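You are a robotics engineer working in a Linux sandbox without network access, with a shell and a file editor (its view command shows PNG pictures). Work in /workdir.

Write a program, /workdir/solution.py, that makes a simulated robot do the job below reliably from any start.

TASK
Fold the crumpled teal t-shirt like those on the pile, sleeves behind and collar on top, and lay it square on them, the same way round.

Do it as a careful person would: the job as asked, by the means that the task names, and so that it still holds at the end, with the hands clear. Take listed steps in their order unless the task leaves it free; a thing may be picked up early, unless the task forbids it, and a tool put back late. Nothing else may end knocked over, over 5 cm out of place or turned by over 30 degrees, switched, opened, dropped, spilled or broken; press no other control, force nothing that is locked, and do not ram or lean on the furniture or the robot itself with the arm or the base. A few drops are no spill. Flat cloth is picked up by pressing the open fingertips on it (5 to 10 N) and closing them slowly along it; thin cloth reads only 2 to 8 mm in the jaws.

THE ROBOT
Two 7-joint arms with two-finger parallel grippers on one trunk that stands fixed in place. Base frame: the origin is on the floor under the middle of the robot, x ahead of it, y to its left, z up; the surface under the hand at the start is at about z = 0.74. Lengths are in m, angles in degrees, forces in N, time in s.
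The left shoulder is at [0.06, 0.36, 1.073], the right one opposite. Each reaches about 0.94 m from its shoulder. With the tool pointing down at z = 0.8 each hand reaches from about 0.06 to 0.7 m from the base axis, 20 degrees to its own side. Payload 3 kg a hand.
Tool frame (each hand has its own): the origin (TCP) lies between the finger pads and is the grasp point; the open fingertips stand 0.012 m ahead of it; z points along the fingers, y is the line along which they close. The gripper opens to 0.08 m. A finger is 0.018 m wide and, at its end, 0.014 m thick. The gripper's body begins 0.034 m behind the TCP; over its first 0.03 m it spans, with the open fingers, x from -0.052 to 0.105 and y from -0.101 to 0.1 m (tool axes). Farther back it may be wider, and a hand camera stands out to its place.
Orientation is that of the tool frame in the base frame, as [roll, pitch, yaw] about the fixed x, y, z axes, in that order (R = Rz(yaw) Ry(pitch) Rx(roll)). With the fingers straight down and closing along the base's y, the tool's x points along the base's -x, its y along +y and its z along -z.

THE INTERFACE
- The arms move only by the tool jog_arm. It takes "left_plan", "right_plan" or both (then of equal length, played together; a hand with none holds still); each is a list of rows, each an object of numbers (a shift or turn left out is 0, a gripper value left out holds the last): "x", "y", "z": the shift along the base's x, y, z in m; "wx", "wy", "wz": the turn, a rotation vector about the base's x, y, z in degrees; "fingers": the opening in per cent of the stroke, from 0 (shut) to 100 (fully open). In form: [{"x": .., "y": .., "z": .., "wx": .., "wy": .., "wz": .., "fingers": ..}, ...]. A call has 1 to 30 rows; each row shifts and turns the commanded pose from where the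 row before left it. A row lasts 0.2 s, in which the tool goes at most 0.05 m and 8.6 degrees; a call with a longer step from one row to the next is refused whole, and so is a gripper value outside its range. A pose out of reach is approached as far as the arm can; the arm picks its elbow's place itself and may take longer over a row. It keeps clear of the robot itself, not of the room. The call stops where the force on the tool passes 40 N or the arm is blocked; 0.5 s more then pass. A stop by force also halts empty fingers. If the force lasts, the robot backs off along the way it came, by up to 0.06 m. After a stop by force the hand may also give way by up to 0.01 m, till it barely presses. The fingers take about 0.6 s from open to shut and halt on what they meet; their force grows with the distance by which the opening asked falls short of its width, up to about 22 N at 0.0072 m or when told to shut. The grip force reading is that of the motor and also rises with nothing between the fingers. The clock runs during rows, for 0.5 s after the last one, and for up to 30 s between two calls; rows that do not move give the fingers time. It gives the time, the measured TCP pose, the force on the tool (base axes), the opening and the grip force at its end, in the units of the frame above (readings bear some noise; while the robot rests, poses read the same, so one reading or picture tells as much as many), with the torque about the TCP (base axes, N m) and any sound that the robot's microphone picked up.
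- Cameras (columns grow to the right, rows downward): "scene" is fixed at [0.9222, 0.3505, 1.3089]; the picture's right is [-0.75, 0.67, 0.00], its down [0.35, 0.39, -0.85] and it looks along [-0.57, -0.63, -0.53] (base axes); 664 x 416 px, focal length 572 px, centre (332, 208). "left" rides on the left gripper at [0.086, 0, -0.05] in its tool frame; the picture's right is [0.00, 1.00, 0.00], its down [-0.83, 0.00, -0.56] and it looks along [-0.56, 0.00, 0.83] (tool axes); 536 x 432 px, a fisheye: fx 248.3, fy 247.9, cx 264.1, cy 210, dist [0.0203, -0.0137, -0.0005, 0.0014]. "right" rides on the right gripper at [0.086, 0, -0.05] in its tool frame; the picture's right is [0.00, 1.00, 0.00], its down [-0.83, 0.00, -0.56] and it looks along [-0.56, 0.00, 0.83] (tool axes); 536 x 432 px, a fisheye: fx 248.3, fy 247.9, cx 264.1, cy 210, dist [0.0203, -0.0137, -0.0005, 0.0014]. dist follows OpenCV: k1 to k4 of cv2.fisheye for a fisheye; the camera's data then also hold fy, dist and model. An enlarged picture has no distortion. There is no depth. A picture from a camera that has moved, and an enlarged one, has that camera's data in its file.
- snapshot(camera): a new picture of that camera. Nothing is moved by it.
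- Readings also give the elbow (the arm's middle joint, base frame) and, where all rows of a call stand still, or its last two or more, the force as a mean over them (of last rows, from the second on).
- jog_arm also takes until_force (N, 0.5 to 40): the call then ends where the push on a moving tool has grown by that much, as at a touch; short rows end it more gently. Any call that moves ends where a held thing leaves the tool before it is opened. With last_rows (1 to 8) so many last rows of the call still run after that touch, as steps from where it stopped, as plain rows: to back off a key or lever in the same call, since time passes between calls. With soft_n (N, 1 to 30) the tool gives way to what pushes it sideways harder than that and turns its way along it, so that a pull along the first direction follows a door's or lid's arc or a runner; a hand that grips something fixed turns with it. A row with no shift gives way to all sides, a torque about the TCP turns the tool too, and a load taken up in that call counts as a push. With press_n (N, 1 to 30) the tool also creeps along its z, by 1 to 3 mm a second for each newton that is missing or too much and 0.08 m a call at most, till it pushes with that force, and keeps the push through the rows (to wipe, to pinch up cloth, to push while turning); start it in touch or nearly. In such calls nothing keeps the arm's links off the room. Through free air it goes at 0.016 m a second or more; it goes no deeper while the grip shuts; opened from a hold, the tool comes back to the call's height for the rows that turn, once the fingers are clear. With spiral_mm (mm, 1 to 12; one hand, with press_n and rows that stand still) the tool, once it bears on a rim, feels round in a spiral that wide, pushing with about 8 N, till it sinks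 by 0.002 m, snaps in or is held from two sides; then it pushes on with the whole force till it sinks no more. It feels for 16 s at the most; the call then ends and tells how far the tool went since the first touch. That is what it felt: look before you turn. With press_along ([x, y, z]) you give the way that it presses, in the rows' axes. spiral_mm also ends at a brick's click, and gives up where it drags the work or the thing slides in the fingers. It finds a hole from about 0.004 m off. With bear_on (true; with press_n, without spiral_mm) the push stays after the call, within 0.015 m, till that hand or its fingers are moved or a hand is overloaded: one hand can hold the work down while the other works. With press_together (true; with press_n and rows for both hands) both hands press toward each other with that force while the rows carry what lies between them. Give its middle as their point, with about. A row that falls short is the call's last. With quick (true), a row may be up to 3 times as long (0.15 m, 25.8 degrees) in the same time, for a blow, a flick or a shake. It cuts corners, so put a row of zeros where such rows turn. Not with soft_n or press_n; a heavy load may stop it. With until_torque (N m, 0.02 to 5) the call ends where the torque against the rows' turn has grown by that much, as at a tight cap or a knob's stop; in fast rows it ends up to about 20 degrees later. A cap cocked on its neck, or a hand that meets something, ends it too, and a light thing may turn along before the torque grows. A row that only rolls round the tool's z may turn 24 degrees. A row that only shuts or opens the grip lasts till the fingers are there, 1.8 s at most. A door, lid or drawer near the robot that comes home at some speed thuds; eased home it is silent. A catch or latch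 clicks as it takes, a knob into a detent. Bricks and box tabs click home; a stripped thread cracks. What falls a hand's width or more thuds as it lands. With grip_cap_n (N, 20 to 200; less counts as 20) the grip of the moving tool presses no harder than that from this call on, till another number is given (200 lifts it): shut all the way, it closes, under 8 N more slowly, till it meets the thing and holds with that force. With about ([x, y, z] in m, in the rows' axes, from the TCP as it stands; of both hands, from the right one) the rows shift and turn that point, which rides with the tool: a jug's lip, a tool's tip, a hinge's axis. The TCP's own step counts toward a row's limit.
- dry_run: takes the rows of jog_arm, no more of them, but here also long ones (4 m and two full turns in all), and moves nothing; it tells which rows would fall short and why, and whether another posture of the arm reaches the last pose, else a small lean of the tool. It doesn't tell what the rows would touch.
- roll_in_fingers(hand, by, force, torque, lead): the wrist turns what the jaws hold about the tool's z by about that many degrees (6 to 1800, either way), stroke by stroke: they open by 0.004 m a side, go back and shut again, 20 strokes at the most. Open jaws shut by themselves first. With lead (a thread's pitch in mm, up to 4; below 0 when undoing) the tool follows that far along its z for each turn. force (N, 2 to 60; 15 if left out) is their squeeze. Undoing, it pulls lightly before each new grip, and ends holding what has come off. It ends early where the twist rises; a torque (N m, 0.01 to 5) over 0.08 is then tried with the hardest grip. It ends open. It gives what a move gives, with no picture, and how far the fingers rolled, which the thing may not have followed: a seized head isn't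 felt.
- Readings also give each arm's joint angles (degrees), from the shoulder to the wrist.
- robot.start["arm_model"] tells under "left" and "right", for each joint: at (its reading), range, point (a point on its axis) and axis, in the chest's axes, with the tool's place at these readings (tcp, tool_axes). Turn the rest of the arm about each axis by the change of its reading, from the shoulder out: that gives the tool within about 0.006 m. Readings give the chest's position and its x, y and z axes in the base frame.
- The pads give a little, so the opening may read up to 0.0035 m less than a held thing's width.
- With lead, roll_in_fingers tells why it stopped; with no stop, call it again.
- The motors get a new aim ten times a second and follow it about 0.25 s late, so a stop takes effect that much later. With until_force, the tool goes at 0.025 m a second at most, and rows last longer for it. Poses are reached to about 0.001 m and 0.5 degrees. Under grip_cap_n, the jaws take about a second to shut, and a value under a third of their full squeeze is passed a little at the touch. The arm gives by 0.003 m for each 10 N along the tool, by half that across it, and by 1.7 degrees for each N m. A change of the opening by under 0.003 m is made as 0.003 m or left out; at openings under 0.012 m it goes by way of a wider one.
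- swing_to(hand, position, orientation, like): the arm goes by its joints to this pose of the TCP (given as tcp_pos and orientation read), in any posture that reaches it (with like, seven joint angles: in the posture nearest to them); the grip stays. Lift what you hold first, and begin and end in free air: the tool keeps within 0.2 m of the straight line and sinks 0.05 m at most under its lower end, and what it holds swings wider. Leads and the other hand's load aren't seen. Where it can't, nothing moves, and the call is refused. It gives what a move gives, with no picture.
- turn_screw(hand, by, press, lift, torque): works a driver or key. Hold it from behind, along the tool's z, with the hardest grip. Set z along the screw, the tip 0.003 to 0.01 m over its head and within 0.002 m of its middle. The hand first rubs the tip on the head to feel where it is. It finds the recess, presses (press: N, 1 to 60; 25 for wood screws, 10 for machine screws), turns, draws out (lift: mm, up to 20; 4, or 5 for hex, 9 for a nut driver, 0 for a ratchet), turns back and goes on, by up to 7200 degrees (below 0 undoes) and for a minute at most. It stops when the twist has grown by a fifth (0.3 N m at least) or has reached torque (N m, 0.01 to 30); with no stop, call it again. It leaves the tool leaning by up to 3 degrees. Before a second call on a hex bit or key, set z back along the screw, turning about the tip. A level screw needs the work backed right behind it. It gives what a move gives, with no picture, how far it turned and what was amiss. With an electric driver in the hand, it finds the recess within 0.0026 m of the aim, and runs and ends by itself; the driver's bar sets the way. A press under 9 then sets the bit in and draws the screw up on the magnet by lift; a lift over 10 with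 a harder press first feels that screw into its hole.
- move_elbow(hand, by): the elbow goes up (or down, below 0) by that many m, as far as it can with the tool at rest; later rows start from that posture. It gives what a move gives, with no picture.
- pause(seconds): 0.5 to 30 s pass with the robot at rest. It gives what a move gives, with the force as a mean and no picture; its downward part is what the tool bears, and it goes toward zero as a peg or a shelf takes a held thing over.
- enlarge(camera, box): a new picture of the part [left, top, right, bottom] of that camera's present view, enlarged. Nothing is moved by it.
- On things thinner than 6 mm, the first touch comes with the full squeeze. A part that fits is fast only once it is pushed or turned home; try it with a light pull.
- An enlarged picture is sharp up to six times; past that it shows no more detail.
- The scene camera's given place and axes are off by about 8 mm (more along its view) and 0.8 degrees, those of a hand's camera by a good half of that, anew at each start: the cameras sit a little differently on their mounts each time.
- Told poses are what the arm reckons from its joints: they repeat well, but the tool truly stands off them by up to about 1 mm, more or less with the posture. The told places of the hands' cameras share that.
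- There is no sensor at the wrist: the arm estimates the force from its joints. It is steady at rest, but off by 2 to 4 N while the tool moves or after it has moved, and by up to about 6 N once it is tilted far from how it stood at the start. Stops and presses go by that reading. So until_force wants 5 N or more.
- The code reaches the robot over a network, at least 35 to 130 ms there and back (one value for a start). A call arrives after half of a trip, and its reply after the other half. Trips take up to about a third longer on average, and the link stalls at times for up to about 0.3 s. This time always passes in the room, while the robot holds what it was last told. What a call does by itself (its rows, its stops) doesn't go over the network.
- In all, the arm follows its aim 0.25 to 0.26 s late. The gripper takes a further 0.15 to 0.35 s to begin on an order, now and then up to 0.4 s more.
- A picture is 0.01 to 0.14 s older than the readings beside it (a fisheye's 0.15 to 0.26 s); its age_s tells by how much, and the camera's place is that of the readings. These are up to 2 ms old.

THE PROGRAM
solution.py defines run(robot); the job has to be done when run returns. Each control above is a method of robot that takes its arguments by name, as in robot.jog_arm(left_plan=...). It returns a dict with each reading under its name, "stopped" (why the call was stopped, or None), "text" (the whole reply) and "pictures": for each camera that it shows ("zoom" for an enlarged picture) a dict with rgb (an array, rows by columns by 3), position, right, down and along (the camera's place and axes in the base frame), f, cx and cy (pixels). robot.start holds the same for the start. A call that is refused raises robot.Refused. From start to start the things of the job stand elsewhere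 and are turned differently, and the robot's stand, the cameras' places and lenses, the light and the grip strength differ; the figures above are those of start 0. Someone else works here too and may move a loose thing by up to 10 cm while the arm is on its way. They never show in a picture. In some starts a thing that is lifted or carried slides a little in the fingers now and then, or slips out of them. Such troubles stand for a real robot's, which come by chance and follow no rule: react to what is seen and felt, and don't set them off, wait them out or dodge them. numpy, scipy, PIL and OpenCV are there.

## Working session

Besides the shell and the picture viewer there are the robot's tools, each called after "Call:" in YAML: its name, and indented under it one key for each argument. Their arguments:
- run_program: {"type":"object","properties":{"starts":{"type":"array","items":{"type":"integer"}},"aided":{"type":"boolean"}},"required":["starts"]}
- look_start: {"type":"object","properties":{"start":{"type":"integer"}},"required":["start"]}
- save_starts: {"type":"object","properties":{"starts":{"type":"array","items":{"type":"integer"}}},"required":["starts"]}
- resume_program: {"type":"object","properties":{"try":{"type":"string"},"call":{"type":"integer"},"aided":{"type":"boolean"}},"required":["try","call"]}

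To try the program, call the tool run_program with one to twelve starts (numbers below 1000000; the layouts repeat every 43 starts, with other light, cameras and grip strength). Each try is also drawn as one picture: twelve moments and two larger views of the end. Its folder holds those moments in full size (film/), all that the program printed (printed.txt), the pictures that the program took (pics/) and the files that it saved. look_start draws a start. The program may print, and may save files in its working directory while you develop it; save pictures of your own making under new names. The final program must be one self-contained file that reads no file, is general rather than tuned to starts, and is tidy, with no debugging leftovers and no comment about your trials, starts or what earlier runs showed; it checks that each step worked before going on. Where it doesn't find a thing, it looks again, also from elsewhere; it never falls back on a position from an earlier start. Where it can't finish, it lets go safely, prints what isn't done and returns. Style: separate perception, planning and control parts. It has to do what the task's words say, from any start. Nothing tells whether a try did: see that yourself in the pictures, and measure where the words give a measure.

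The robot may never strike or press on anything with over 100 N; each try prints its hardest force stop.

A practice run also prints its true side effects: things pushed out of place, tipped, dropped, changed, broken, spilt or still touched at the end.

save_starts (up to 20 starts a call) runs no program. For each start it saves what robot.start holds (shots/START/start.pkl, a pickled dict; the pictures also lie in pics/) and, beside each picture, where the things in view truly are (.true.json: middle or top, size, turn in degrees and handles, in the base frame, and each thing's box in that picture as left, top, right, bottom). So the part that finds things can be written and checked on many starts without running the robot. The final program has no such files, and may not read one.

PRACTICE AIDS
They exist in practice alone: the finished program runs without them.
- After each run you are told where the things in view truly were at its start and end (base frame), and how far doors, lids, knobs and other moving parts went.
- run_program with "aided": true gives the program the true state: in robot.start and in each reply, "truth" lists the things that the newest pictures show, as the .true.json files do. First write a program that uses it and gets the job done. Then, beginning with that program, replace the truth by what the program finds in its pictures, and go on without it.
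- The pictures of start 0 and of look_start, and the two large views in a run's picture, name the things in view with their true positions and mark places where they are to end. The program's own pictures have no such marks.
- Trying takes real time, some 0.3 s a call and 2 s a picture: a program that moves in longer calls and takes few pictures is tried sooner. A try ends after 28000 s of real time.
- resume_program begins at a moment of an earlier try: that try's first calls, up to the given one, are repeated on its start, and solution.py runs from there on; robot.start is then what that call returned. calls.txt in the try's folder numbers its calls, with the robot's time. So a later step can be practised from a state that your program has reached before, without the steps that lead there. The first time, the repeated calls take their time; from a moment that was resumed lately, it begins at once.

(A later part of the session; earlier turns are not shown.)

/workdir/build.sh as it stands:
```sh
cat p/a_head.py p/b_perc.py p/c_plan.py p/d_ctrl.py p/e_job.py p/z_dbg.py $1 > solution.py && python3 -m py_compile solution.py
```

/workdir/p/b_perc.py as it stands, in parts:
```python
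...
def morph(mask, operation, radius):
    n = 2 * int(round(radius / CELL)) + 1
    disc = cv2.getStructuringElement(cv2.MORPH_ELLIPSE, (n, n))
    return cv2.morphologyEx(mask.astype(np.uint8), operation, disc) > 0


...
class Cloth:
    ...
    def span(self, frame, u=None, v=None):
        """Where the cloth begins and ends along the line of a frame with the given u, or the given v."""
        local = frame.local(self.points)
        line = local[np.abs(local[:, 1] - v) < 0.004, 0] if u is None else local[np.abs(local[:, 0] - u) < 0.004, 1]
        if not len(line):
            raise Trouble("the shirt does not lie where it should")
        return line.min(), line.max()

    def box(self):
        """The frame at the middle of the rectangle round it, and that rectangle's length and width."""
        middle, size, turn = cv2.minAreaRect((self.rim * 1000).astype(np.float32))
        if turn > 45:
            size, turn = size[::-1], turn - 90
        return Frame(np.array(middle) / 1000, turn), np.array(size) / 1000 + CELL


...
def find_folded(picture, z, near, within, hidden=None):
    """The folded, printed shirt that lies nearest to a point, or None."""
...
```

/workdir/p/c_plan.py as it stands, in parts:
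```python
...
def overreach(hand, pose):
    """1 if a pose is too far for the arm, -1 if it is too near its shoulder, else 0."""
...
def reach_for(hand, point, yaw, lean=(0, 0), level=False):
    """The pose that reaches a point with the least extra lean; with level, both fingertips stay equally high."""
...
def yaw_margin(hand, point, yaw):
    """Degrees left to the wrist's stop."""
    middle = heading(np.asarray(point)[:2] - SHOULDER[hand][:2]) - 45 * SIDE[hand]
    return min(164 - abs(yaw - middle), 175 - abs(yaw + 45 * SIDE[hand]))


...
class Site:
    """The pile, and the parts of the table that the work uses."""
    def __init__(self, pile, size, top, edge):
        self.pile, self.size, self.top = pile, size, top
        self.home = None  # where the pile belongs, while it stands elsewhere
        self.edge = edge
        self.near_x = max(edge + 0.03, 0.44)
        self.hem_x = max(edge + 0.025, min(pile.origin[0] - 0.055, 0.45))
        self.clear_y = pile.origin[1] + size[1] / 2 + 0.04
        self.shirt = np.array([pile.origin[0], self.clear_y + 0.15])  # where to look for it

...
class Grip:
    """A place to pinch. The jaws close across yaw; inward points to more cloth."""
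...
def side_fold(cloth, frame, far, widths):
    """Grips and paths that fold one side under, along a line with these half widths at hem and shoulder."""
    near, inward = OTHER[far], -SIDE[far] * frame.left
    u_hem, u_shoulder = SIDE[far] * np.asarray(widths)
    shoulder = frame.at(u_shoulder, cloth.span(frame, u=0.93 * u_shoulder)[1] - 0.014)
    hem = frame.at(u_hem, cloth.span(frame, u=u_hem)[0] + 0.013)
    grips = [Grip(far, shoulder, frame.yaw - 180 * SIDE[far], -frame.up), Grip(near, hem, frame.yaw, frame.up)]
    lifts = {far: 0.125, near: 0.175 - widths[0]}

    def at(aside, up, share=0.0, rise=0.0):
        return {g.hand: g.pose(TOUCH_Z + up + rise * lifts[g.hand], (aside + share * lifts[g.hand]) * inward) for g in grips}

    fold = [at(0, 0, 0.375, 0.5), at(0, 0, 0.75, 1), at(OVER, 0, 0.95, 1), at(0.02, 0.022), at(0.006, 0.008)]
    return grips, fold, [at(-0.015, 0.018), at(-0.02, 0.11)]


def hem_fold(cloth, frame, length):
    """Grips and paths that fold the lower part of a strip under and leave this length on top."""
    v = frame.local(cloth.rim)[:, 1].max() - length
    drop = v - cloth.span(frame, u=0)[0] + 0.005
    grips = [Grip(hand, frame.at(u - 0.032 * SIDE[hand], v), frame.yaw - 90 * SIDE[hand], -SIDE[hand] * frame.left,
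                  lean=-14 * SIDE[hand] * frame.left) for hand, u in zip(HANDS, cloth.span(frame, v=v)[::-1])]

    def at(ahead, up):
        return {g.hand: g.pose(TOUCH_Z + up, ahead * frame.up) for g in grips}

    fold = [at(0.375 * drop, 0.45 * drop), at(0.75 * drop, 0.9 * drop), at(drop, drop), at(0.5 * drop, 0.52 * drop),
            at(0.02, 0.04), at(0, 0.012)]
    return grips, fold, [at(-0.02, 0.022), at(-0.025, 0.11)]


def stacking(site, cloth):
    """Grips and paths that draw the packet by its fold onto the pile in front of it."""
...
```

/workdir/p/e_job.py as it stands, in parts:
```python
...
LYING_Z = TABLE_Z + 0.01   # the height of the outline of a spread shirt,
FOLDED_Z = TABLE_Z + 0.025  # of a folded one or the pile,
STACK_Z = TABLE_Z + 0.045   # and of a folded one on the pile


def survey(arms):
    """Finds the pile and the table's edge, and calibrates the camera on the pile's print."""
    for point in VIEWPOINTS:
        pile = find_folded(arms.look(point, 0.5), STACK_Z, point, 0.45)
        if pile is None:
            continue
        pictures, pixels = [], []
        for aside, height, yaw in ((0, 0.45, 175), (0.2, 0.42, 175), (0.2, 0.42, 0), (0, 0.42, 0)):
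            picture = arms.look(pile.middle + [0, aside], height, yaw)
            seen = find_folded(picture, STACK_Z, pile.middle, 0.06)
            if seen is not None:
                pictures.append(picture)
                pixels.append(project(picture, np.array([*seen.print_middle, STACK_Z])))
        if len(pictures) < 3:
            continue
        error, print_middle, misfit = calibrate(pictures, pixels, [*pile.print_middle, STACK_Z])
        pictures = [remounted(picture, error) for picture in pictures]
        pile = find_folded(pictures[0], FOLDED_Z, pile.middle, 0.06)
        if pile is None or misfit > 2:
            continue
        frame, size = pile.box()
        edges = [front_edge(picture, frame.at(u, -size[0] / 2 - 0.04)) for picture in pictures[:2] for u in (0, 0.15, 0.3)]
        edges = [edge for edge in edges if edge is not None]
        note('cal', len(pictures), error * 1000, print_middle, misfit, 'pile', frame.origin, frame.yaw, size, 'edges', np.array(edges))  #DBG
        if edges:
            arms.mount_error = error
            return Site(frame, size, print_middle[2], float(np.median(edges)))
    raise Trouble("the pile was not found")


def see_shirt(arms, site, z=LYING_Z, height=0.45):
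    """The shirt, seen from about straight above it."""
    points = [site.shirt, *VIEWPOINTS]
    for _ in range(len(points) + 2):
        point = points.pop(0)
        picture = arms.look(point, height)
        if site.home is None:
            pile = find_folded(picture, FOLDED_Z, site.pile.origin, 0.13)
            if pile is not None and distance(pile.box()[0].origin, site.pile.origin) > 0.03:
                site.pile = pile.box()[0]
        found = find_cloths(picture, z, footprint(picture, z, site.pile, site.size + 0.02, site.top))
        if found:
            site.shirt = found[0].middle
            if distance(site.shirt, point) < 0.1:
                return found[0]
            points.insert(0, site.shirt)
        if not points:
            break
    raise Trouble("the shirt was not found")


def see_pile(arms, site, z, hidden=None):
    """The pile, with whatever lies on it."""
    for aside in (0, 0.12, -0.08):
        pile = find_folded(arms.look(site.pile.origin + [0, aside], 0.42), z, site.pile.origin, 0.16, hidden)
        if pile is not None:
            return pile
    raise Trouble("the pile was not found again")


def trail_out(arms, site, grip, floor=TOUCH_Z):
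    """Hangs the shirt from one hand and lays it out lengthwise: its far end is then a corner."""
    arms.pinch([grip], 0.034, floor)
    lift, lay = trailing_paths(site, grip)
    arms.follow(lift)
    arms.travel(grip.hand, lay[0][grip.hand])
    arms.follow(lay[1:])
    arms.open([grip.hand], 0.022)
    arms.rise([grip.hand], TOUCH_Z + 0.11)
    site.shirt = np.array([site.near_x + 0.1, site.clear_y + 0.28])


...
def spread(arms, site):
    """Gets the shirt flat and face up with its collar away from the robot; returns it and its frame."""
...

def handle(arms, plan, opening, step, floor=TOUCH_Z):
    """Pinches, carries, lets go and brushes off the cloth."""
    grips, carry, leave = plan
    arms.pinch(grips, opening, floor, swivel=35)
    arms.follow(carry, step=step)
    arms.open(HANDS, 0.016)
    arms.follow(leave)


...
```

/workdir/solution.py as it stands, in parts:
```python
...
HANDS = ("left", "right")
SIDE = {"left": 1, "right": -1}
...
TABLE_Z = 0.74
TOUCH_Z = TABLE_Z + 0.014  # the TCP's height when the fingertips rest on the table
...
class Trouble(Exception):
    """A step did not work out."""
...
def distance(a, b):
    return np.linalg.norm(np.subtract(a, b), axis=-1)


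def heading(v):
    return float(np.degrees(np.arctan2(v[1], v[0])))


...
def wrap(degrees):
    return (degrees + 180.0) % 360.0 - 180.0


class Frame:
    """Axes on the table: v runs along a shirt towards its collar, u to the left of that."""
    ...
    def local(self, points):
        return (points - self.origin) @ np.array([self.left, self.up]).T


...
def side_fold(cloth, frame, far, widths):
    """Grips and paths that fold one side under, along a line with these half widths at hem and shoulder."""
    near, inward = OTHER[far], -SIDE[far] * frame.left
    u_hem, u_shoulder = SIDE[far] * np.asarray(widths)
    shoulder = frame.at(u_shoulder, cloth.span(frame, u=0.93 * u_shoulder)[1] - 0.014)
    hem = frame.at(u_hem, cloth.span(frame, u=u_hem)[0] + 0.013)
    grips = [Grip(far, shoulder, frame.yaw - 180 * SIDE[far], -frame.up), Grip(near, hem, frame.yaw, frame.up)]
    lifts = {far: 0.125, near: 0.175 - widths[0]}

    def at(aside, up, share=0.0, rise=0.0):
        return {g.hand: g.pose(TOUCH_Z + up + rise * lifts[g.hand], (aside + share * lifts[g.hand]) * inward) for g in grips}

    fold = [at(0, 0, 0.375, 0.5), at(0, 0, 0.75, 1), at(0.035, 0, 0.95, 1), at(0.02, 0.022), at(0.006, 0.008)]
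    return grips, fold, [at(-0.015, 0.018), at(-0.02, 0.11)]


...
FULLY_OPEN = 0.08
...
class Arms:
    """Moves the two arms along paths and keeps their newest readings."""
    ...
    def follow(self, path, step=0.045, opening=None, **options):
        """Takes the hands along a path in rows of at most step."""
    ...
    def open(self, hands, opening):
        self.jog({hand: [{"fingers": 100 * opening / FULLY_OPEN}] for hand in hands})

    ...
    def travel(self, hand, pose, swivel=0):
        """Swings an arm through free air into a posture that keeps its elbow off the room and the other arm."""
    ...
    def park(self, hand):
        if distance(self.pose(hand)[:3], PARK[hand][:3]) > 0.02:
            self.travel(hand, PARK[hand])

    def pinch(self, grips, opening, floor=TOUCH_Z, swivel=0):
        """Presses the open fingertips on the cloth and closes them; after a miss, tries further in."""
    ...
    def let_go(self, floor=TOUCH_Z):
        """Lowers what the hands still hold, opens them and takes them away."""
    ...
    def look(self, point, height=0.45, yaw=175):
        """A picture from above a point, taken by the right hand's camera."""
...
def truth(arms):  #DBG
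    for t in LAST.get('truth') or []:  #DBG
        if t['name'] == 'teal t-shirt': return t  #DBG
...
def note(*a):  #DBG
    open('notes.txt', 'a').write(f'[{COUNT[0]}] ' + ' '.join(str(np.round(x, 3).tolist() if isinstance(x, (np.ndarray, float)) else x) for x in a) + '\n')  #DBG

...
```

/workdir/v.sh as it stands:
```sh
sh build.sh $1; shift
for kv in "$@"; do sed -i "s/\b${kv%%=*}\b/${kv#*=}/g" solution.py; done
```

```bash
cd /workdir; cp -r p p_old2; python3 - <<'EOF'
import re
s=open('p/c_plan.py').read()
i=s.index('def hem_fold(')
s=s[:i]+'''def stacking(site, strip, frame):
    """Grips and paths that hang the strip from its middle and lay it, doubled, on the pile."""
    length = site.size[0] - 0.006
    v = frame.local(strip.rim)[:, 1].max() - length
    edges = strip.span(frame, v=v)
    crease = Frame(frame.at(np.mean(edges), v), frame.yaw)
    half = max(np.ptp(edges) / 2 - 0.036, 0.049)  # so far in that the jaws also hold the flaps beneath
    grips = [Grip(hand, crease.at(SIDE[hand] * half, 0), crease.yaw - 90 * SIDE[hand], np.zeros(2),
                  lean=-14 * SIDE[hand] * crease.left) for hand in HANDS]

    def at(place, ahead, up):
        for lean in sorted(range(-20, 42, 2), key=abs):
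            poses = {hand: np.array([*place.at(SIDE[hand] * half, ahead), TOUCH_Z + up, place.yaw - 90 * SIDE[hand],
                                     *(lean * place.up - 14 * SIDE[hand] * place.left)]) for hand in HANDS}
            if not any(overreach(hand, pose) for hand, pose in poses.items()):
                return poses
        raise Trouble("the pile is out of the hands' reach")

    pile, rise, hang = site.pile, site.top - TABLE_Z, length - 0.025
    end = 0.028 - site.size[0] / 2
    carry = [at(crease, 0.01, 0.1), at(crease, 0.02, rise + hang + 0.015), at(pile, end + hang, rise + hang + 0.015),
             at(pile, end + 0.55 * hang, rise + 0.55 * hang), at(pile, end + 0.02, rise + 0.04), at(pile, end, rise + 0.014)]
    return grips, carry, [at(pile, end - 0.02, rise + 0.024), at(pile, end - 0.025, rise + 0.11)]


def beside(site, strip, frame):
    """Where both hands reach the pile: next to the strip, and not too far out."""
    x = site.pile.origin[0] if site.pile.origin[0] < 0.675 else 0.645
    return np.array([x, strip.rim[np.abs(strip.rim[:, 0] - x) < 0.13, 1].min() - 0.025 - site.size[1] / 2])


def pushing_paths(site, towards, by, loaded):
    """The hand that can push the pile farthest; its paths down beside the pile, forward and away; how far it gets.

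    Under a loaded pile the fingers lean, so that the hand stays clear of the shirt on top."""
    lean, gap, low = (40, 0.015, TOUCH_Z + 0.007) if loaded else (0, 0.009, TOUCH_Z + 0.004)
    touch = site.pile.origin - towards * (np.abs(towards) @ site.size / 2 + gap)
    yaw = wrap(heading(towards) + 180)

    def at(hand, ahead, z):
        turns = max((yaw - 360, yaw, yaw + 360), key=lambda y: yaw_margin(hand, touch, y))
        return reach_for(hand, [*(touch + ahead * towards), z], turns, lean * towards, level=True)

    def range_of(hand):
        for ahead in np.arange(-0.02, by + 0.01, 0.01):
            pose = at(hand, ahead, low)
            extra = pose[4:] - lean * towards
            if overreach(hand, pose) or np.linalg.norm(extra) > (3 if loaded else 15) or extra @ towards > 8:
                return ahead - 0.01
        return by

    hand = max(("right", "left"), key=range_of)
    by = range_of(hand)
    if by <= 0:
        raise Trouble("the pile is out of reach")
    legs = ([(-0.02, 0.14), (-0.02, 0.06)], [(-0.02, 0)], [(by / 2, 0), (by, 0)], [(by - 0.02, 0.005), (by - 0.02, 0.14)])
    return hand, [[{hand: at(hand, ahead, low + up)} for ahead, up in leg] for leg in legs], by
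'''
s=s.replace('at(OVER, 0, 0.95, 1)','at(0.035, 0, 0.95, 1)').replace('def beside(site, strip, frame)','def beside(site, strip)')
s=s.replace("        self.home = None  # where the pile belongs, while it stands elsewhere\n","        self.home = None  # where the pile belongs, while it stands elsewhere\n        self.loaded = False  # whether the shirt was taken to the pile\n")
open('p/c_plan.py','w').write(s)

s=open('p/b_perc.py').read()
s+='''

def strip_frame(strip):
    """The frame at the hem's middle of a shirt whose sides are folded under."""
    rough = Frame(strip.middle, 0)
    low, high = (rough.at(np.mean(strip.span(rough, v=v)), v) for v in (-0.1, 0.14))
    rough = Frame(low, heading(high - low))
    return Frame(rough.at(0, strip.span(rough, u=0)[0]), rough.yaw)
'''
open('p/b_perc.py','w').write(s)

s=open('p/e_job.py').read()
s=s.replace("STACK_Z = TABLE_Z + 0.045   # and of a folded one on the pile","PILE_Z = TABLE_Z + 0.045    # of the pile's top,\nSTACK_Z = TABLE_Z + 0.06    # and of a folded shirt on that")
s=s.replace("FOLDED_Z = TABLE_Z + 0.025  # of a folded one or the pile,","FOLDED_Z = TABLE_Z + 0.025  # of the pile,")
i=s.index('def survey('); j=s.index('def see_shirt(')
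s=s[:i]+s[i:j].replace('STACK_Z','PILE_Z')+s[j:]
i=s.index('def see_pile('); j=s.index('def trail_out(')
s=s[:i]+'''def see_pile(arms, site, hidden=None):
    """The pile with whatever lies on it, or None if that does not look like folded shirts."""
    z = STACK_Z if site.loaded else FOLDED_Z
    for aside in (0, 0.08):
        pile = find_folded(arms.look(site.pile.origin + [0, aside], 0.45), z, site.pile.origin, 0.16, hidden)
        if pile is not None and np.abs(pile.box()[1] - site.size).max() < 0.04:
            return pile
    return None


'''+s[j:]
i=s.index('def handle(')
s=s[:i]+'''def handle(arms, plan, opening, swivel=0):
    """Pinches, carries, lets go and brushes off the cloth."""
    grips, carry, leave = plan
    arms.pinch(grips, opening, swivel=swivel)
    arms.follow(carry, step=0.025)
    arms.open(HANDS, 0.017)
    arms.follow(leave)


def fold_sides(arms, site, cloth, frame):
    """Folds both sides under, sleeves and all; returns the strip that is left."""
    half = site.size[1] / 2
    for far in ("right", "left"):
        handle(arms, side_fold(cloth, frame, far, (half - 0.002, half - 0.006)), 0.03, swivel=35)
        before, cloth = cloth, see_shirt(arms, site)
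        frame = Frame(frame.at(frame.local(cloth.print_middle)[0] - frame.local(before.print_middle)[0], 0), frame.yaw)
        sides = np.array([cloth.span(frame, v=v) for v in np.linspace(0.04, 0.36, 5)])
        note('  own', [frame.local(np.array(c[:2])).round(3).tolist() for c in (truth(arms) or {}).get('own_corners', [])])  #DBG
        note('sides', sides.T)  #DBG
        if not cloth.printed or np.abs(np.abs(sides[:, int(far == "left")]) - half).max() > 0.035:
            raise Trouble(f"the {far} side did not fold under")
    return cloth


def slide_pile(arms, site, goal, axes, hidden=None):
    """Pushes the pile to a goal, along one axis after the other."""
    for axis in axes:
        towards = np.eye(2)[axis] * np.sign((goal - site.pile.origin)[axis])
        for _ in range(4):
            by = (goal - site.pile.origin) @ towards
            if by < 0.015:
                break
            hand, (approach, lower, push, leave), by = pushing_paths(site, towards, by, site.loaded)
            if hand == "left":
                arms.park("right")
            arms.travel(hand, approach[0][hand])
            arms.follow(approach[1:], opening=FULLY_OPEN)
            arms.follow(lower, until_force=12)
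            if arms.state["stopped"]:
                arms.follow(approach[:1])
            else:
                arms.follow(push, step=0.015)
                site.pile = Frame(site.pile.origin + by * towards, site.pile.yaw)
                arms.follow(leave)
            seen = see_pile(arms, site, hidden)
            site.pile = site.pile if seen is None else seen.box()[0]
            note('pushed', hand, towards, by, site.pile.origin, site.pile.yaw, seen is not None)  #DBG
    if distance(site.pile.origin, goal) > 0.035:
        raise Trouble("the pile did not slide where it should")


def stack(arms, site, strip):
    """Fetches the pile, folds the strip in half and lays it on top."""
    pile = see_pile(arms, site)
    if pile is None:
        raise Trouble("the pile was not found again")
    site.home = site.pile = pile.box()[0]
    slide_pile(arms, site, beside(site, strip), (1, 0), morph(strip.mask, cv2.MORPH_DILATE, 0.006))
    strip = see_shirt(arms, site)
    plan = stacking(site, strip, strip_frame(strip))
    site.loaded = True
    handle(arms, plan, 0.07)
    check_stack(arms, site)


def check_stack(arms, site):
    """Makes sure that the shirt lies square on the pile with nothing sticking out."""
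    top = see_pile(arms, site)
    if top is None:
        raise Trouble("the shirt does not lie folded on the pile")
    u, v = site.pile.local(top.rim).T
    T = [t for t in LAST.get('truth') or [] if 'shirt' in t['name']]  #DBG
    if T and 'corners' in T[0]: F = Frame(T[1]['centre'][:2], site.pile.yaw); note('  truth', F.local(np.array(T[0]['corners'])[:, :2]), 'own', F.local(np.array(T[0]['own_corners'])[:, :2]), 'neck', F.local(np.array(T[0]['neck'][:2])), T[0]['top_z'], 'est', F.local(site.pile.origin))  #DBG
    note('stacked', np.array([u.min(), u.max(), v.min(), v.max()]), site.pile.local(top.print_middle), top.area / top.box()[1].prod())  #DBG
    if np.abs(u).max() > site.size[1] / 2 + 0.02 or np.abs(v).max() > site.size[0] / 2 + 0.025:
        raise Trouble("the shirt sticks out over the pile")


def return_pile(arms, site):
    if site.home is not None:
        slide_pile(arms, site, site.home.origin, (0, 1))
        site.home = None


def unstack(arms, site):
    """Takes the shirt off the pile again."""
    if site.loaded:
        site.loaded = False
        trail_out(arms, site, Grip("right", site.pile.at(0, -0.03), site.pile.yaw + 90, site.pile.up), site.top + 0.014)


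def attempt(arms, site):
    """One go at the whole job; returns what went wrong, or None."""
    try:
        return_pile(arms, site)
        unstack(arms, site)
        stack(arms, site, fold_sides(arms, site, *spread(arms, site)))
        return_pile(arms, site)
        check_stack(arms, site)
    except Trouble as trouble:
        note('TROUBLE', trouble)  #DBG
        arms.let_go(site.top if site.loaded else TOUCH_Z)
        return trouble
    return None


def run(robot):
    arms = Arms(robot)
    try:
        site = survey(arms)
        for _ in range(ATTEMPTS):
            trouble = attempt(arms, site)
            if trouble is None:
                break
            print(f"Starting over: {trouble}.")
        else:
            return_pile(arms, site)
            raise trouble
        print("The shirt lies folded on the pile.")
    except Trouble as trouble:
        print(f"The shirt is not folded neatly on the pile: {trouble}.")
    arms.let_go()
'''
open('p/e_job.py','w').write(s)
EOF
sh v.sh "" ATTEMPTS=1 2>&1; sh build.sh; sed -i 's/\bATTEMPTS\b/1/' solution.py; python3 - <<'EOF'
exec(open('solution.py').read().split('# ------------------------------------------------------------------- control')[0])
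for px,py in ((0.45,-0.55),(0.45,-0.45),(0.5,-0.4),(0.55,-0.6),(0.6,-0.4),(0.65,-0.6),(0.65,-0.4),(0.665,-0.45),(0.7,-0.55),(0.7,-0.4)):
    site=Site(Frame([px,py],0),np.array([0.225,0.187]),0.784,px-0.24)
    out=[]
    x=px if px<0.675 else 0.645
    for goal,axes,loaded in ((np.array([x,-0.21]),(1,0),False),(np.array([px,py]),(0,1),True)):
        for axis in axes:
            t=np.eye(2)[axis]*np.sign((goal-site.pile.origin)[axis])
            for _ in range(4):
                by=(goal-site.pile.origin)@t
                if by<0.015: break
                try: hand,legs,by=pushing_paths(site,t,by,loaded)
                except Trouble as e: out.append('FAIL'); break
                out.append((hand[0],t.tolist(),round(float(by),2),legs[2][0][hand][3].round().item())); site.pile=Frame(site.pile.origin+by*t,0)
    print(px,py,out)
EOF
```

```text
0.45 -0.55 [('r', [0.0, 1.0], 0.34, -90.0), ('r', [-0.0, -1.0], 0.34, 90.0)]
0.45 -0.45 [('r', [0.0, 1.0], 0.24, -90.0), ('r', [-0.0, -1.0], 0.24, 90.0)]
0.5 -0.4 [('r', [0.0, 1.0], 0.19, -90.0), ('r', [-0.0, -1.0], 0.19, 90.0)]
0.55 -0.6 [('r', [0.0, 1.0], 0.39, -90.0), ('r', [-0.0, -1.0], 0.39, 90.0)]
0.6 -0.4 [('r', [0.0, 1.0], 0.19, -90.0), ('r', [-0.0, -1.0], 0.19, 90.0)]
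0.65 -0.6 [('r', [0.0, 1.0], 0.39, -90.0), ('r', [-0.0, -1.0], 0.39, 90.0)]
0.65 -0.4 [('r', [0.0, 1.0], 0.19, -90.0), ('r', [-0.0, -1.0], 0.19, 90.0)]
0.665 -0.45 [('r', [0.0, 1.0], 0.24, -90.0), ('r', [-0.0, -1.0], 0.24, 90.0)]
0.7 -0.55 [('r', [0.0, 1.0], 0.34, -90.0), ('r', [-1.0, -0.0], 0.05, 0.0), ('r', [1.0, 0.0], 0.05, 180.0), ('r', [-0.0, -1.0], 0.34, 90.0)]
0.7 -0.4 [('r', [0.0, 1.0], 0.19, -90.0), ('r', [-1.0, -0.0], 0.05, 0.0), ('r', [1.0, 0.0], 0.05, 180.0), ('r', [-0.0, -1.0], 0.19, 90.0)]
```

Call:
run_program:
  starts: [19,23,34,27,22,16,10,1]
  aided: true

```text
start 19: the program ran to its end; ended at 340 s after 146 calls; force stops 2, the hardest at 40 N; side effects: ts pile was pushed out of place; picture: runs/050_start19/film.png
truly, at the start (base frame, m): teal t-shirt middle [0.628, -0.308, 0.766], its own corners (two of the hem, then the upper outer ends) [[0.56, -0.4, 0.742], [0.571, -0.227, 0.747], [0.623, -0.266, 0.741], [0.616, -0.352, 0.741]], the middle of its top edge [0.652, -0.241, 0.751], 22% lying open; folded teal t-shirt middle [0.65, -0.597, 0.771], turned -89.0 degrees; folded teal t-shirt middle [0.66, -0.593, 0.75], turned -91.0 degrees
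truly, at the end (base frame, m): teal t-shirt middle [0.628, -0.295, 0.797], its own corners (two of the hem, then the upper outer ends) [[0.734, -0.263, 0.791], [0.702, -0.335, 0.793], [0.66, -0.3, 0.788], [0.679, -0.266, 0.795]], the middle of its top edge [0.734, -0.305, 0.784], 26% lying open; shaft oiler middle [0.505, 0.588, 0.781], turned -97.0 degrees; grease pot middle [0.573, 0.588, 0.763], turned -83.0 degrees; folded teal t-shirt middle [0.648, -0.293, 0.771], turned -93.0 degrees
Starting over: stopped in row 6 (right hand): the force on the tool passed its limit at 40 N (the readings are from after the stop); the commanded pose is now the measured one.
The shirt is not folded neatly on the pile: stopped in row 9 (right hand): the force on the tool passed its limit at 40 N (the readings are from after the stop); the commanded pose is now the measured one.

start 23: the program ran to its end; ended at 204 s after 91 calls; force stops 0; side effects: none; picture: runs/050_start23/film.png
truly, at the start (base frame, m): teal t-shirt middle [0.739, -0.07, 0.766], its own corners (two of the hem, then the upper outer ends) [[0.716, -0.183, 0.742], [0.654, -0.02, 0.747], [0.718, -0.034, 0.741], [0.747, -0.116, 0.741]], the middle of its top edge [0.733, 0.001, 0.751], 22% lying open; folded teal t-shirt middle [0.7, -0.397, 0.771], turned -89.0 degrees; folded teal t-shirt middle [0.71, -0.393, 0.75], turned -91.0 degrees
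truly, at the end (base frame, m): teal t-shirt middle [0.71, 0.047, 0.749], its own corners (two of the hem, then the upper outer ends) [[0.49, 0.142, 0.742], [0.493, -0.031, 0.742], [0.834, -0.065, 0.745], [0.798, 0.156, 0.744]], the middle of its top edge [0.91, 0.018, 0.756], 52% lying open
Starting over: the right arm fell short.
The shirt is not folded neatly on the pile: the right arm fell short.

start 34: the program ran to its end; ended at 233 s after 91 calls; force stops 0; side effects: none; picture: runs/050_start34/film.png
truly, at the start (base frame, m): teal t-shirt middle [0.765, -0.264, 0.766], its own corners (two of the hem, then the upper outer ends) [[0.68, -0.341, 0.742], [0.725, -0.173, 0.747], [0.769, -0.221, 0.741], [0.745, -0.305, 0.741]], the middle of its top edge [0.802, -0.203, 0.751], 22% lying open; folded teal t-shirt middle [0.7, -0.547, 0.771], turned -89.0 degrees; folded teal t-shirt middle [0.71, -0.543, 0.75], turned -91.0 degrees
truly, at the end (base frame, m): teal t-shirt middle [0.716, 0.047, 0.75], its own corners (two of the hem, then the upper outer ends) [[0.506, 0.136, 0.742], [0.5, -0.023, 0.753], [0.836, -0.067, 0.743], [0.8, 0.159, 0.741]], the middle of its top edge [0.913, 0.01, 0.75], 52% lying open; shaft oiler middle [0.555, 0.638, 0.781], turned -97.0 degrees
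Starting over: the right arm fell short.
The shirt is not folded neatly on the pile: the right arm fell short.

start 27: the program ran to its end; ended at 339 s after 142 calls; force stops 1, the hardest at 40 N; side effects: ts pile was pushed out of place; picture: runs/050_start27/film.png
truly, at the start (base frame, m): teal t-shirt middle [0.443, -0.282, 0.766], its own corners (two of the hem, then the upper outer ends) [[0.389, -0.383, 0.742], [0.377, -0.209, 0.747], [0.433, -0.241, 0.741], [0.438, -0.328, 0.741]], the middle of its top edge [0.458, -0.213, 0.751], 22% lying open; folded teal t-shirt middle [0.45, -0.547, 0.771], turned -89.0 degrees; folded teal t-shirt middle [0.46, -0.543, 0.75], turned -91.0 degrees
truly, at the end (base frame, m): teal t-shirt middle [0.376, -0.252, 0.794], its own corners (two of the hem, then the upper outer ends) [[0.459, -0.195, 0.785], [0.424, -0.317, 0.785], [0.421, -0.267, 0.801], [0.421, -0.245, 0.793]], the middle of its top edge [0.494, -0.257, 0.783], 26% lying open; folded teal t-shirt middle [0.443, -0.256, 0.771], turned -93.0 degrees; folded teal t-shirt middle [0.453, -0.254, 0.75], turned -92.0 degrees; shaft oiler middle [0.305, 0.638, 0.781], turned -97.0 degrees; grease pot middle [0.373, 0.638, 0.763], turned -83.0 degrees; cell tester middle [0.441, 0.638, 0.772], turned -76.0 degrees; receiver battery middle [0.509, 0.638, 0.768], turned -104.0 degrees
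Starting over: the shirt sticks out over the pile.
The shirt is not folded neatly on the pile: stopped in row 7 (right hand): the force on the tool passed its limit at 40 N (the readings are from after the stop); the commanded pose is now the measured one.

start 22: the program ran to its end; ended at 333 s after 139 calls; force stops 1, the hardest at 40 N; side effects: ts pile was pushed out of place; picture: runs/050_start22/film.png
truly, at the start (base frame, m): teal t-shirt middle [0.482, -0.087, 0.766], its own corners (two of the hem, then the upper outer ends) [[0.403, -0.169, 0.742], [0.438, 0.001, 0.747], [0.484, -0.044, 0.741], [0.465, -0.129, 0.741]], the middle of its top edge [0.516, -0.024, 0.751], 22% lying open; folded teal t-shirt middle [0.5, -0.397, 0.771], turned -89.0 degrees; folded teal t-shirt middle [0.51, -0.393, 0.75], turned -91.0 degrees
truly, at the end (base frame, m): teal t-shirt middle [0.474, -0.234, 0.8], its own corners (two of the hem, then the upper outer ends) [[0.55, -0.168, 0.784], [0.513, -0.284, 0.8], [0.501, -0.247, 0.799], [0.531, -0.208, 0.794]], the middle of its top edge [0.586, -0.261, 0.783], 26% lying open; folded teal t-shirt middle [0.492, -0.232, 0.771], turned -93.0 degrees; folded teal t-shirt middle [0.503, -0.232, 0.75], turned -93.0 degrees
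Starting over: the left arm fell short.
The shirt is not folded neatly on the pile: stopped in row 6 (right hand): the force on the tool passed its limit at 40 N (the readings are from after the stop); the commanded pose is now the measured one.

start 16: the program ran to its end; ended at 358 s after 146 calls; force stops 2, the hardest at 40 N; side effects: ts pile was pushed out of place; picture: runs/050_start16/film.png
truly, at the start (base frame, m): teal t-shirt middle [0.725, -0.099, 0.766], its own corners (two of the hem, then the upper outer ends) [[0.666, -0.197, 0.742], [0.66, -0.023, 0.747], [0.716, -0.057, 0.741], [0.718, -0.144, 0.741]], the middle of its top edge [0.742, -0.03, 0.751], 22% lying open; folded teal t-shirt middle [0.65, -0.397, 0.771], turned -89.0 degrees; folded teal t-shirt middle [0.66, -0.393, 0.75], turned -91.0 degrees
truly, at the end (base frame, m): teal t-shirt middle [0.608, -0.341, 0.795], its own corners (two of the hem, then the upper outer ends) [[0.722, -0.283, 0.783], [0.691, -0.388, 0.793], [0.657, -0.347, 0.793], [0.643, -0.308, 0.796]], the middle of its top edge [0.712, -0.35, 0.784], 28% lying open; folded teal t-shirt middle [0.644, -0.333, 0.771], turned -93.0 degrees
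Starting over: stopped in row 8 (right hand): the force on the tool passed its limit at 40 N (the readings are from after the stop); the commanded pose is now the measured one.
The shirt is not folded neatly on the pile: stopped in row 11 (right hand): the force on the tool passed its limit at 40 N (the readings are from after the stop); the commanded pose is now the measured one.

start 10: the program ran to its end; ended at 353 s after 147 calls; force stops 2, the hardest at 40 N; side effects: ts pile was pushed out of place; picture: runs/050_start10/film.png
truly, at the start (base frame, m): teal t-shirt middle [0.608, -0.297, 0.766], its own corners (two of the hem, then the upper outer ends) [[0.576, -0.407, 0.742], [0.528, -0.239, 0.747], [0.59, -0.259, 0.741], [0.612, -0.343, 0.741]], the middle of its top edge [0.608, -0.226, 0.751], 22% lying open; folded teal t-shirt middle [0.55, -0.597, 0.771], turned -89.0 degrees; folded teal t-shirt middle [0.56, -0.593, 0.75], turned -91.0 degrees
truly, at the end (base frame, m): teal t-shirt middle [0.511, -0.272, 0.801], its own corners (two of the hem, then the upper outer ends) [[0.601, -0.259, 0.788], [0.554, -0.312, 0.789], [0.548, -0.29, 0.805], [0.56, -0.247, 0.808]], the middle of its top edge [0.629, -0.277, 0.787], 25% lying open; shaft oiler middle [0.405, 0.588, 0.781], turned -97.0 degrees; folded teal t-shirt middle [0.546, -0.27, 0.771], turned -93.0 degrees; grease pot middle [0.473, 0.588, 0.763], turned -83.0 degrees; folded teal t-shirt middle [0.555, -0.268, 0.75], turned -92.0 degrees; cell tester middle [0.541, 0.588, 0.772], turned -76.0 degrees; receiver battery middle [0.609, 0.588, 0.768], turned -104.0 degrees
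Starting over: stopped in row 6 (right hand): the force on the tool passed its limit at 40 N (the readings are from after the stop); the commanded pose is now the measured one.
The shirt is not folded neatly on the pile: stopped in row 9 (right hand): the force on the tool passed its limit at 40 N (the readings are from after the stop); the commanded pose is now the measured one.

start 1: the program ran to its end; ended at 328 s after 137 calls; force stops 1, the hardest at 40 N; side effects: ts pile was pushed out of place; picture: runs/050_start1/film.png
truly, at the start (base frame, m): teal t-shirt middle [0.52, -0.208, 0.766], its own corners (two of the hem, then the upper outer ends) [[0.454, -0.302, 0.742], [0.462, -0.128, 0.747], [0.515, -0.166, 0.741], [0.51, -0.253, 0.741]], the middle of its top edge [0.543, -0.141, 0.751], 22% lying open; folded teal t-shirt middle [0.5, -0.497, 0.771], turned -89.0 degrees; folded teal t-shirt middle [0.51, -0.493, 0.75], turned -91.0 degrees
truly, at the end (base frame, m): teal t-shirt middle [0.489, -0.236, 0.799], its own corners (two of the hem, then the upper outer ends) [[0.561, -0.207, 0.79], [0.568, -0.31, 0.787], [0.526, -0.244, 0.787], [0.539, -0.21, 0.8]], the middle of its top edge [0.605, -0.244, 0.783], 26% lying open; folded teal t-shirt middle [0.495, -0.231, 0.771], turned -93.0 degrees; folded teal t-shirt middle [0.504, -0.231, 0.75], turned -93.0 degrees; shaft oiler middle [0.355, 0.688, 0.781], turned -97.0 degrees; grease pot middle [0.423, 0.687, 0.763], turned -83.0 degrees; cell tester middle [0.491, 0.687, 0.772], turned -76.0 degrees
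Starting over: the left arm fell short.
The shirt is not folded neatly on the pile: stopped in row 5 (right hand): the force on the tool passed its limit at 40 N (the readings are from after the stop); the commanded pose is now the measured one.
```

```bash
cd /workdir; for s in 19 27 22 16 10 1 23 34; do echo "== $s"; grep -v "flat\|spread\|^\[[0-9]*\] cal" runs/050_start$s/notes.txt | tail -11 | grep "sides\|truth\|stacked\|pushed\|TROUBLE\|pinch" | cut -c1-270 | tail -7; done
```

```text
== 19
[11]   pinch {'left': ([0.859, 0.056, 0.757, -181.264, 24.088, -0.814], 0.0037), 'right': ([0.468, 0.072, 0.755, -1.7, 0.503, 0.085], 0.0037)}
[12] sides [[-0.08, -0.076, -0.077, -0.081, -0.083], [0.088, 0.085, 0.083, 0.081, 0.081]]
[14] pushed right [0.0, 1.0] 0.375 [0.647, -0.217] 1.219 True
[15]   pinch {'left': ([0.67, 0.03, 0.758, -92.675, -0.462, -14.094], 0.0065), 'right': ([0.666, -0.064, 0.757, 87.275, 0.871, 14.175], 0.0065)}
[16]   truth [[-0.077, -0.118], [-0.099, 0.07], [0.09, 0.076], [0.079, -0.118]] own [[0.039, 0.085], [-0.035, 0.057], [-0.002, 0.014], [0.032, 0.031]] neck [-0.004, 0.087] 0.821 est [0.001, -0.004]
[16] stacked [-0.098, 0.086, -0.119, 0.102] [0.003, -0.053] 0.868
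[16] TROUBLE stopped in row 6 (right hand): the force on the tool passed its limit at 40 N (the readings are from after the stop); the commanded pose is now the measured one
== 27
[11]   pinch {'left': ([0.793, 0.076, 0.755, -179.6, 0.3, 0.002], 0.0036), 'right': ([0.401, 0.077, 0.754, 0.6, 0.4, 0.004], 0.0025)}
[12] sides [[-0.07, -0.063, -0.064, -0.065, -0.066], [0.098, 0.087, 0.084, 0.085, 0.094]]
[14] pushed right [0.0, 1.0] 0.337 [0.445, -0.202] 1.193 True
[15]   pinch {'left': ([0.602, 0.039, 0.758, -88.914, 0.951, -13.985], 0.0076), 'right': ([0.603, -0.054, 0.756, 91.539, 0.114, 14.008], 0.0043)}
[16]   truth [[0.083, -0.155], [-0.07, -0.148], [-0.076, 0.046], [0.092, 0.046]] own [[0.066, 0.015], [-0.058, -0.011], [-0.008, -0.018], [0.013, -0.02]] neck [0.007, 0.053] 0.829 est [0.002, -0.004]
[16] stacked [-0.099, 0.092, -0.153, 0.101] [0.001, -0.087] 0.859
[16] TROUBLE the shirt sticks out over the pile
== 22
[10]   pinch {'right': ([0.838, -0.089, 0.756, 179.222, 12.402, 0.028], 0.0041), 'left': ([0.457, -0.091, 0.754, -0.4, 0.199, -0.101], 0.0026)}
[11] sides [[-0.076, -0.073, -0.075, -0.072, -0.075], [0.15, 0.151, 0.153, 0.192, 0.177]]
[11]   pinch {'left': ([0.839, 0.07, 0.756, -180.587, 14.4, -0.05], 0.0033), 'right': ([0.459, 0.079, 0.755, -0.2, 0.0, 0.1], 0.0022)}
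[12] sides [[-0.077, -0.073, -0.072, -0.073, -0.072], [0.083, 0.079, 0.08, 0.081, 0.084]]
[14] pushed right [0.0, 1.0] 0.196 [0.496, -0.192] 2.49 True
[15]   pinch {'left': ([0.658, 0.042, 0.757, -90.375, 0.102, -14.301], 0.007), 'right': ([0.656, -0.052, 0.756, 89.652, 0.476, 13.797], 0.0044)}
[15] TROUBLE the left arm fell short
== 16
[11]   pinch {'left': ([0.855, 0.054, 0.757, -182.707, 24.051, -1.608], 0.004), 'right': ([0.462, 0.078, 0.755, -2.699, 0.309, 0.186], 0.0025)}
[12] sides [[-0.08, -0.08, -0.082, -0.084, -0.09], [0.091, 0.089, 0.086, 0.086, 0.09]]
[14] pushed right [0.0, 1.0] 0.16 [0.646, -0.23] 2.386 True
[15]   pinch {'left': ([0.664, 0.025, 0.758, -93.963, -0.681, -14.087], 0.007), 'right': ([0.657, -0.067, 0.758, 86.226, 1.515, 14.031], 0.0076)}
[16]   truth [[-0.084, -0.141], [-0.098, 0.056], [0.096, 0.075], [0.082, -0.125]] own [[0.06, 0.078], [-0.047, 0.052], [-0.008, 0.017], [0.03, -0.001]] neck [-0.007, 0.071] 0.822 est [0.002, -0.002]
[16] stacked [-0.103, 0.093, -0.135, 0.099] [0.004, -0.065] 0.853
[16] TROUBLE stopped in row 8 (right hand): the force on the tool passed its limit at 40 N (the readings are from after the stop); the commanded pose is now the measured one
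== 10
[11]   pinch {'left': ([0.845, 0.097, 0.757, -177.0, 14.28, 0.748], 0.0036), 'right': ([0.455, 0.081, 0.755, 3.1, 0.394, 0.121], 0.0025)}
[12] sides [[-0.067, -0.069, -0.073, -0.076, -0.078], [0.089, 0.087, 0.085, 0.083, 0.089]]
[14] pushed right [0.0, 1.0] 0.396 [0.547, -0.198] 1.193 True
[15]   pinch {'left': ([0.66, 0.054, 0.757, -88.238, 0.926, -14.178], 0.0065), 'right': ([0.664, -0.041, 0.757, 91.288, -0.219, 14.099], 0.0069)}
[16]   truth [[0.081, -0.125], [-0.083, -0.129], [-0.083, 0.07], [0.086, 0.073]] own [[0.018, 0.054], [-0.038, 0.012], [-0.017, 0.005], [0.028, 0.014]] neck [0.002, 0.084] 0.835 est [0.0, -0.003]
[16] stacked [-0.094, 0.085, -0.131, 0.101] [0.0, -0.058] 0.894
[16] TROUBLE stopped in row 6 (right hand): the force on the tool passed its limit at 40 N (the readings are from after the stop); the commanded pose is now the measured one
== 1
[10]   pinch {'right': ([0.843, -0.087, 0.756, 180.525, 14.398, 0.328], 0.0031), 'left': ([0.457, -0.096, 0.754, 1.2, 0.204, -0.196], 0.0028)}
[11] sides [[-0.081, -0.076, -0.073, -0.076, -0.075], [0.157, 0.16, 0.161, 0.194, 0.175]]
[11]   pinch {'left': ([0.837, 0.073, 0.756, -179.1, 14.298, 0.225], 0.0036), 'right': ([0.46, 0.074, 0.755, 0.9, 0.098, 0.102], 0.0032)}
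[12] sides [[-0.077, -0.076, -0.073, -0.074, -0.073], [0.089, 0.086, 0.085, 0.084, 0.093]]
[14] pushed right [0.0, 1.0] 0.285 [0.498, -0.207] 3.18 True
[15]   pinch {'left': ([0.65, 0.038, 0.758, -88.276, 0.614, -13.888], 0.0074), 'right': ([0.652, -0.056, 0.757, 91.475, -0.167, 14.1], 0.0067)}
[15] TROUBLE the left arm fell short
== 23
[6]   pinch {'right': ([0.738, -0.193, 0.758, 20.7, 0.41, 0.048], 0.004)}
[7]   pinch {'left': ([0.604, 0.242, 0.757, 1.4, -0.1, -0.002], 0.004), 'right': ([0.594, -0.217, 0.754, 12.2, 0.314, -0.034], 0.0025)}
[8]   pinch {'left': ([0.771, 0.146, 0.755, -54.4, -0.175, 0.244], 0.0025), 'right': ([0.539, -0.217, 0.757, -5.898, 0.36, 0.566], 0.0029)}
[9]   pinch {'left': ([0.521, 0.131, 0.755, -130.9, 0.302, -0.262], 0.0025), 'right': ([0.536, -0.161, 0.754, 143.499, 0.077, 0.441], 0.0036)}
[10]   pinch {'right': ([0.896, -0.098, 0.756, 178.033, 36.282, -1.16], 0.004), 'left': ([0.497, -0.092, 0.755, -1.801, 0.187, -0.406], 0.004)}
[10] TROUBLE the right arm fell short
== 34
[6]   pinch {'right': ([0.691, -0.36, 0.758, 152.401, 0.359, 0.038], 0.0058)}
[7]   pinch {'left': ([0.597, 0.083, 0.757, 3.7, 0.106, -0.093], 0.004), 'right': ([0.606, -0.357, 0.755, 5.4, 0.199, 0.019], 0.0023)}
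[8]   pinch {'left': ([0.778, 0.032, 0.755, -65.999, 0.487, -0.111], 0.0025), 'right': ([0.553, -0.305, 0.757, 9.799, 0.428, -0.129], 0.0025)}
[9]   pinch {'left': ([0.522, 0.05, 0.755, -138.101, 0.49, -0.097], 0.0026), 'right': ([0.534, -0.244, 0.755, 143.5, 0.28, 0.042], 0.0027)}
[10]   pinch {'right': ([0.89, -0.106, 0.757, 176.845, 30.544, -1.864], 0.0025), 'left': ([0.501, -0.092, 0.755, -3.1, 0.399, -0.022], 0.0025)}
[10] TROUBLE the right arm fell short
```

```bash
cd /workdir; for s in 19 22 23 34; do echo "== $s"; grep -B1 -m1 "stop=stopped in row . (right hand): the force on the tool passed\|short by" runs/050_start$s/log.txt | cut -c1-520; done; grep -A3 -m1 "passed its limit" runs/050_start19/printed.txt | head -3; grep -m1 -n "passed" runs/050_start19/calls.txt
```

```text
== 19
t=317.1 wall=1269 {'until_force': 12} stop=None l:[0.36, 0.42, 1.1, -44.8, -0.0, -0.0] w=0.0173 g=0.1 E=[-0.11, 0.33, 1.35] q3=-0.8 r:[0.648, -0.091, 0.761, 89.964, -0.109, -40.1] w=0.0799 g=0.0 E=[0.32, -0.19, 1.18] q3=-0.8 
t=318.8 wall=1279 {} stop=stopped in row 6 (right hand): the force on the tool passed its limit at 40 N (the readings are from after the stop); the commanded pose is now the measured one l:[0.361, 0.42, 1.1, -44.8, -0.0, -0.0] w=0.0173 g=0.0 E=[-0.11, 0.33, 1.35] q3=-0.8 r:[0.648, -0.15, 0.764, 90.018, 0.512, -39.9] w=0.0799 g=0.0 E=[0.32, -0.21, 1.21] q3=-2.5 stops so far: 1, the hardest at 40 N | stopped in row 6 (right hand): the force on the tool passed its limit at 40 N (the readings are from after the stop); 
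== 22
t=305.4 wall=1239 {} stop=None l:[0.421, -0.146, 0.808, -87.712, 0.461, -13.993] w=0.0067 g=8.4 E=[0.27, 0.22, 1.28] q3=25.4 r:[0.426, -0.244, 0.81, 92.837, -0.991, 14.068] w=0.0044 g=28.5 E=[0.19, -0.33, 1.37] q3=20.1 
t=306.5 wall=1253 {} stop=None l:[0.417, -0.146, 0.803, -87.812, 0.433, -13.894] w=0.0067 g=9.1 E=[0.27, 0.21, 1.28] q3=24.9 r:[0.419, -0.244, 0.8, 92.875, -0.512, 14.092] w=0.0044 g=27.7 E=[0.2, -0.34, 1.37] q3=25.9 left hand out of reach, approached as far as the arm can: row 1 (row 1: the arm would meet the other arm; short by 0.009 m and 0.0 degrees)
== 23
t=188.2 wall=868 {'press_n': 7} stop=None l:[0.497, -0.092, 0.755, -1.801, 0.187, -0.406] w=0.004 g=6.7 E=[0.31, 0.23, 1.24] q3=24.8 r:[0.896, -0.098, 0.756, 178.033, 36.282, -1.16] w=0.004 g=6.6 E=[0.37, -0.27, 1.01] q3=21.3 
t=191.5 wall=893 {} stop=None l:[0.499, 0.006, 0.834, -1.8, -0.2, 0.006] w=0.0036 g=5.6 E=[0.27, 0.29, 1.32] q3=30.4 r:[0.891, 0.016, 0.873, 178.21, 48.472, -1.665] w=0.0036 g=6.5 E=[0.35, -0.22, 1.03] q3=14.4 right hand out of reach, approached as far as the arm can: row 10 (row 10: the arm is stretched; short by 0.016 m and 1.0 degrees)
== 34
t=217.4 wall=1055 {'press_n': 7} stop=None l:[0.501, -0.092, 0.755, -3.1, 0.399, -0.022] w=0.0025 g=17.0 E=[0.31, 0.22, 1.23] q3=24.0 r:[0.89, -0.106, 0.757, 176.845, 30.544, -1.864] w=0.0025 g=16.5 E=[0.37, -0.28, 1.02] q3=24.9 
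t=220.3 wall=1073 {} stop=None l:[0.506, 0.009, 0.835, -3.1, -0.3, 0.016] w=0.0024 g=16.6 E=[0.27, 0.29, 1.32] q3=29.7 r:[0.886, 0.014, 0.872, 177.082, 44.45, -2.108] w=0.0024 g=16.7 E=[0.35, -0.22, 1.04] q3=17.8 right hand out of reach, approached as far as the arm can: row 10 (row 10: the arm would meet the other arm; short by 0.011 m and 1.0 degrees)
Starting over: stopped in row 6 (right hand): the force on the tool passed its limit at 40 N (the readings are from after the stop); the commanded pose is now the measured one.
The shirt is not folded neatly on the pile: stopped in row 9 (right hand): the force on the tool passed its limit at 40 N (the readings are from after the stop); the commanded pose is now the measured one.
```

```bash
cd /workdir; NOT=1 HALF=0.17 COLS=4 python3 tools/m.py 50:10,16,19,27 330 ^16; cp view/a.png /tmp/a1.png; NOT=1 HALF=0.25 COLS=4 python3 tools/m.py 50:10,16,19,27 330 @15; python3 -c "
import cv2,numpy as np
cv2.imwrite('view/a.png',np.vstack([cv2.imread('view/a.png'),cv2.imread('/tmp/a1.png')]))"; grep "passed its limit" runs/050_start19/log.txt | head -1 | cut -c300-900; grep -A4 "short by 0.009" runs/050_start22/log.txt | cut -c1-420 | tail -4
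```

```text
018, 0.512, -39.9] w=0.0799 g=0.0 E=[0.32, -0.21, 1.21] q3=-2.5 stops so far: 1, the hardest at 40 N | stopped in row 6 (right hand): the force on the tool passed its limit at 40 N (the readings are from after the stop); the commanded pose is now the measured one
t=309.1 wall=1280 {} stop=None l:[0.416, -0.146, 0.803, -87.712, 0.461, -13.993] w=0.0166 g=0.0 E=[0.27, 0.21, 1.28] q3=24.8 r:[0.419, -0.245, 0.802, 92.875, -0.517, 14.192] w=0.0174 g=0.1 E=[0.2, -0.34, 1.37] q3=25.8 
t=310.6 wall=1293 {} stop=None l:[0.409, -0.146, 0.805, -87.712, 0.457, -13.893] w=0.0166 g=0.6 E=[0.26, 0.21, 1.28] q3=24.9 r:[0.395, -0.245, 0.805, 92.448, -0.981, 13.771] w=0.0166 g=0.1 E=[0.18, -0.34, 1.38] q3=28.2 left hand out of reach, approached as far as the arm can: row 1 (row 1: the arm would meet the other arm; short by 0.017 m and 0.0 degrees)
t=311.8 wall=1303 {} stop=None l:[0.409, -0.146, 0.805, -87.712, 0.461, -13.993] w=0.0296 g=0.0 E=[0.26, 0.21, 1.28] q3=24.9 r:[0.395, -0.245, 0.805, 92.448, -0.981, 13.771] w=0.0296 g=0.1 E=[0.18, -0.34, 1.38] q3=28.2 
t=313.0 wall=1310 {} stop=None l:[0.409, -0.147, 0.902, -87.624, 0.376, -13.796] w=0.03 g=0.0 E=[0.23, 0.25, 1.33] q3=34.1 r:[0.395, -0.245, 0.902, 92.348, -0.957, 13.772] w=0.0296 g=0.0 E=[0.05, -0.32, 1.4] q3=25.9 
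```

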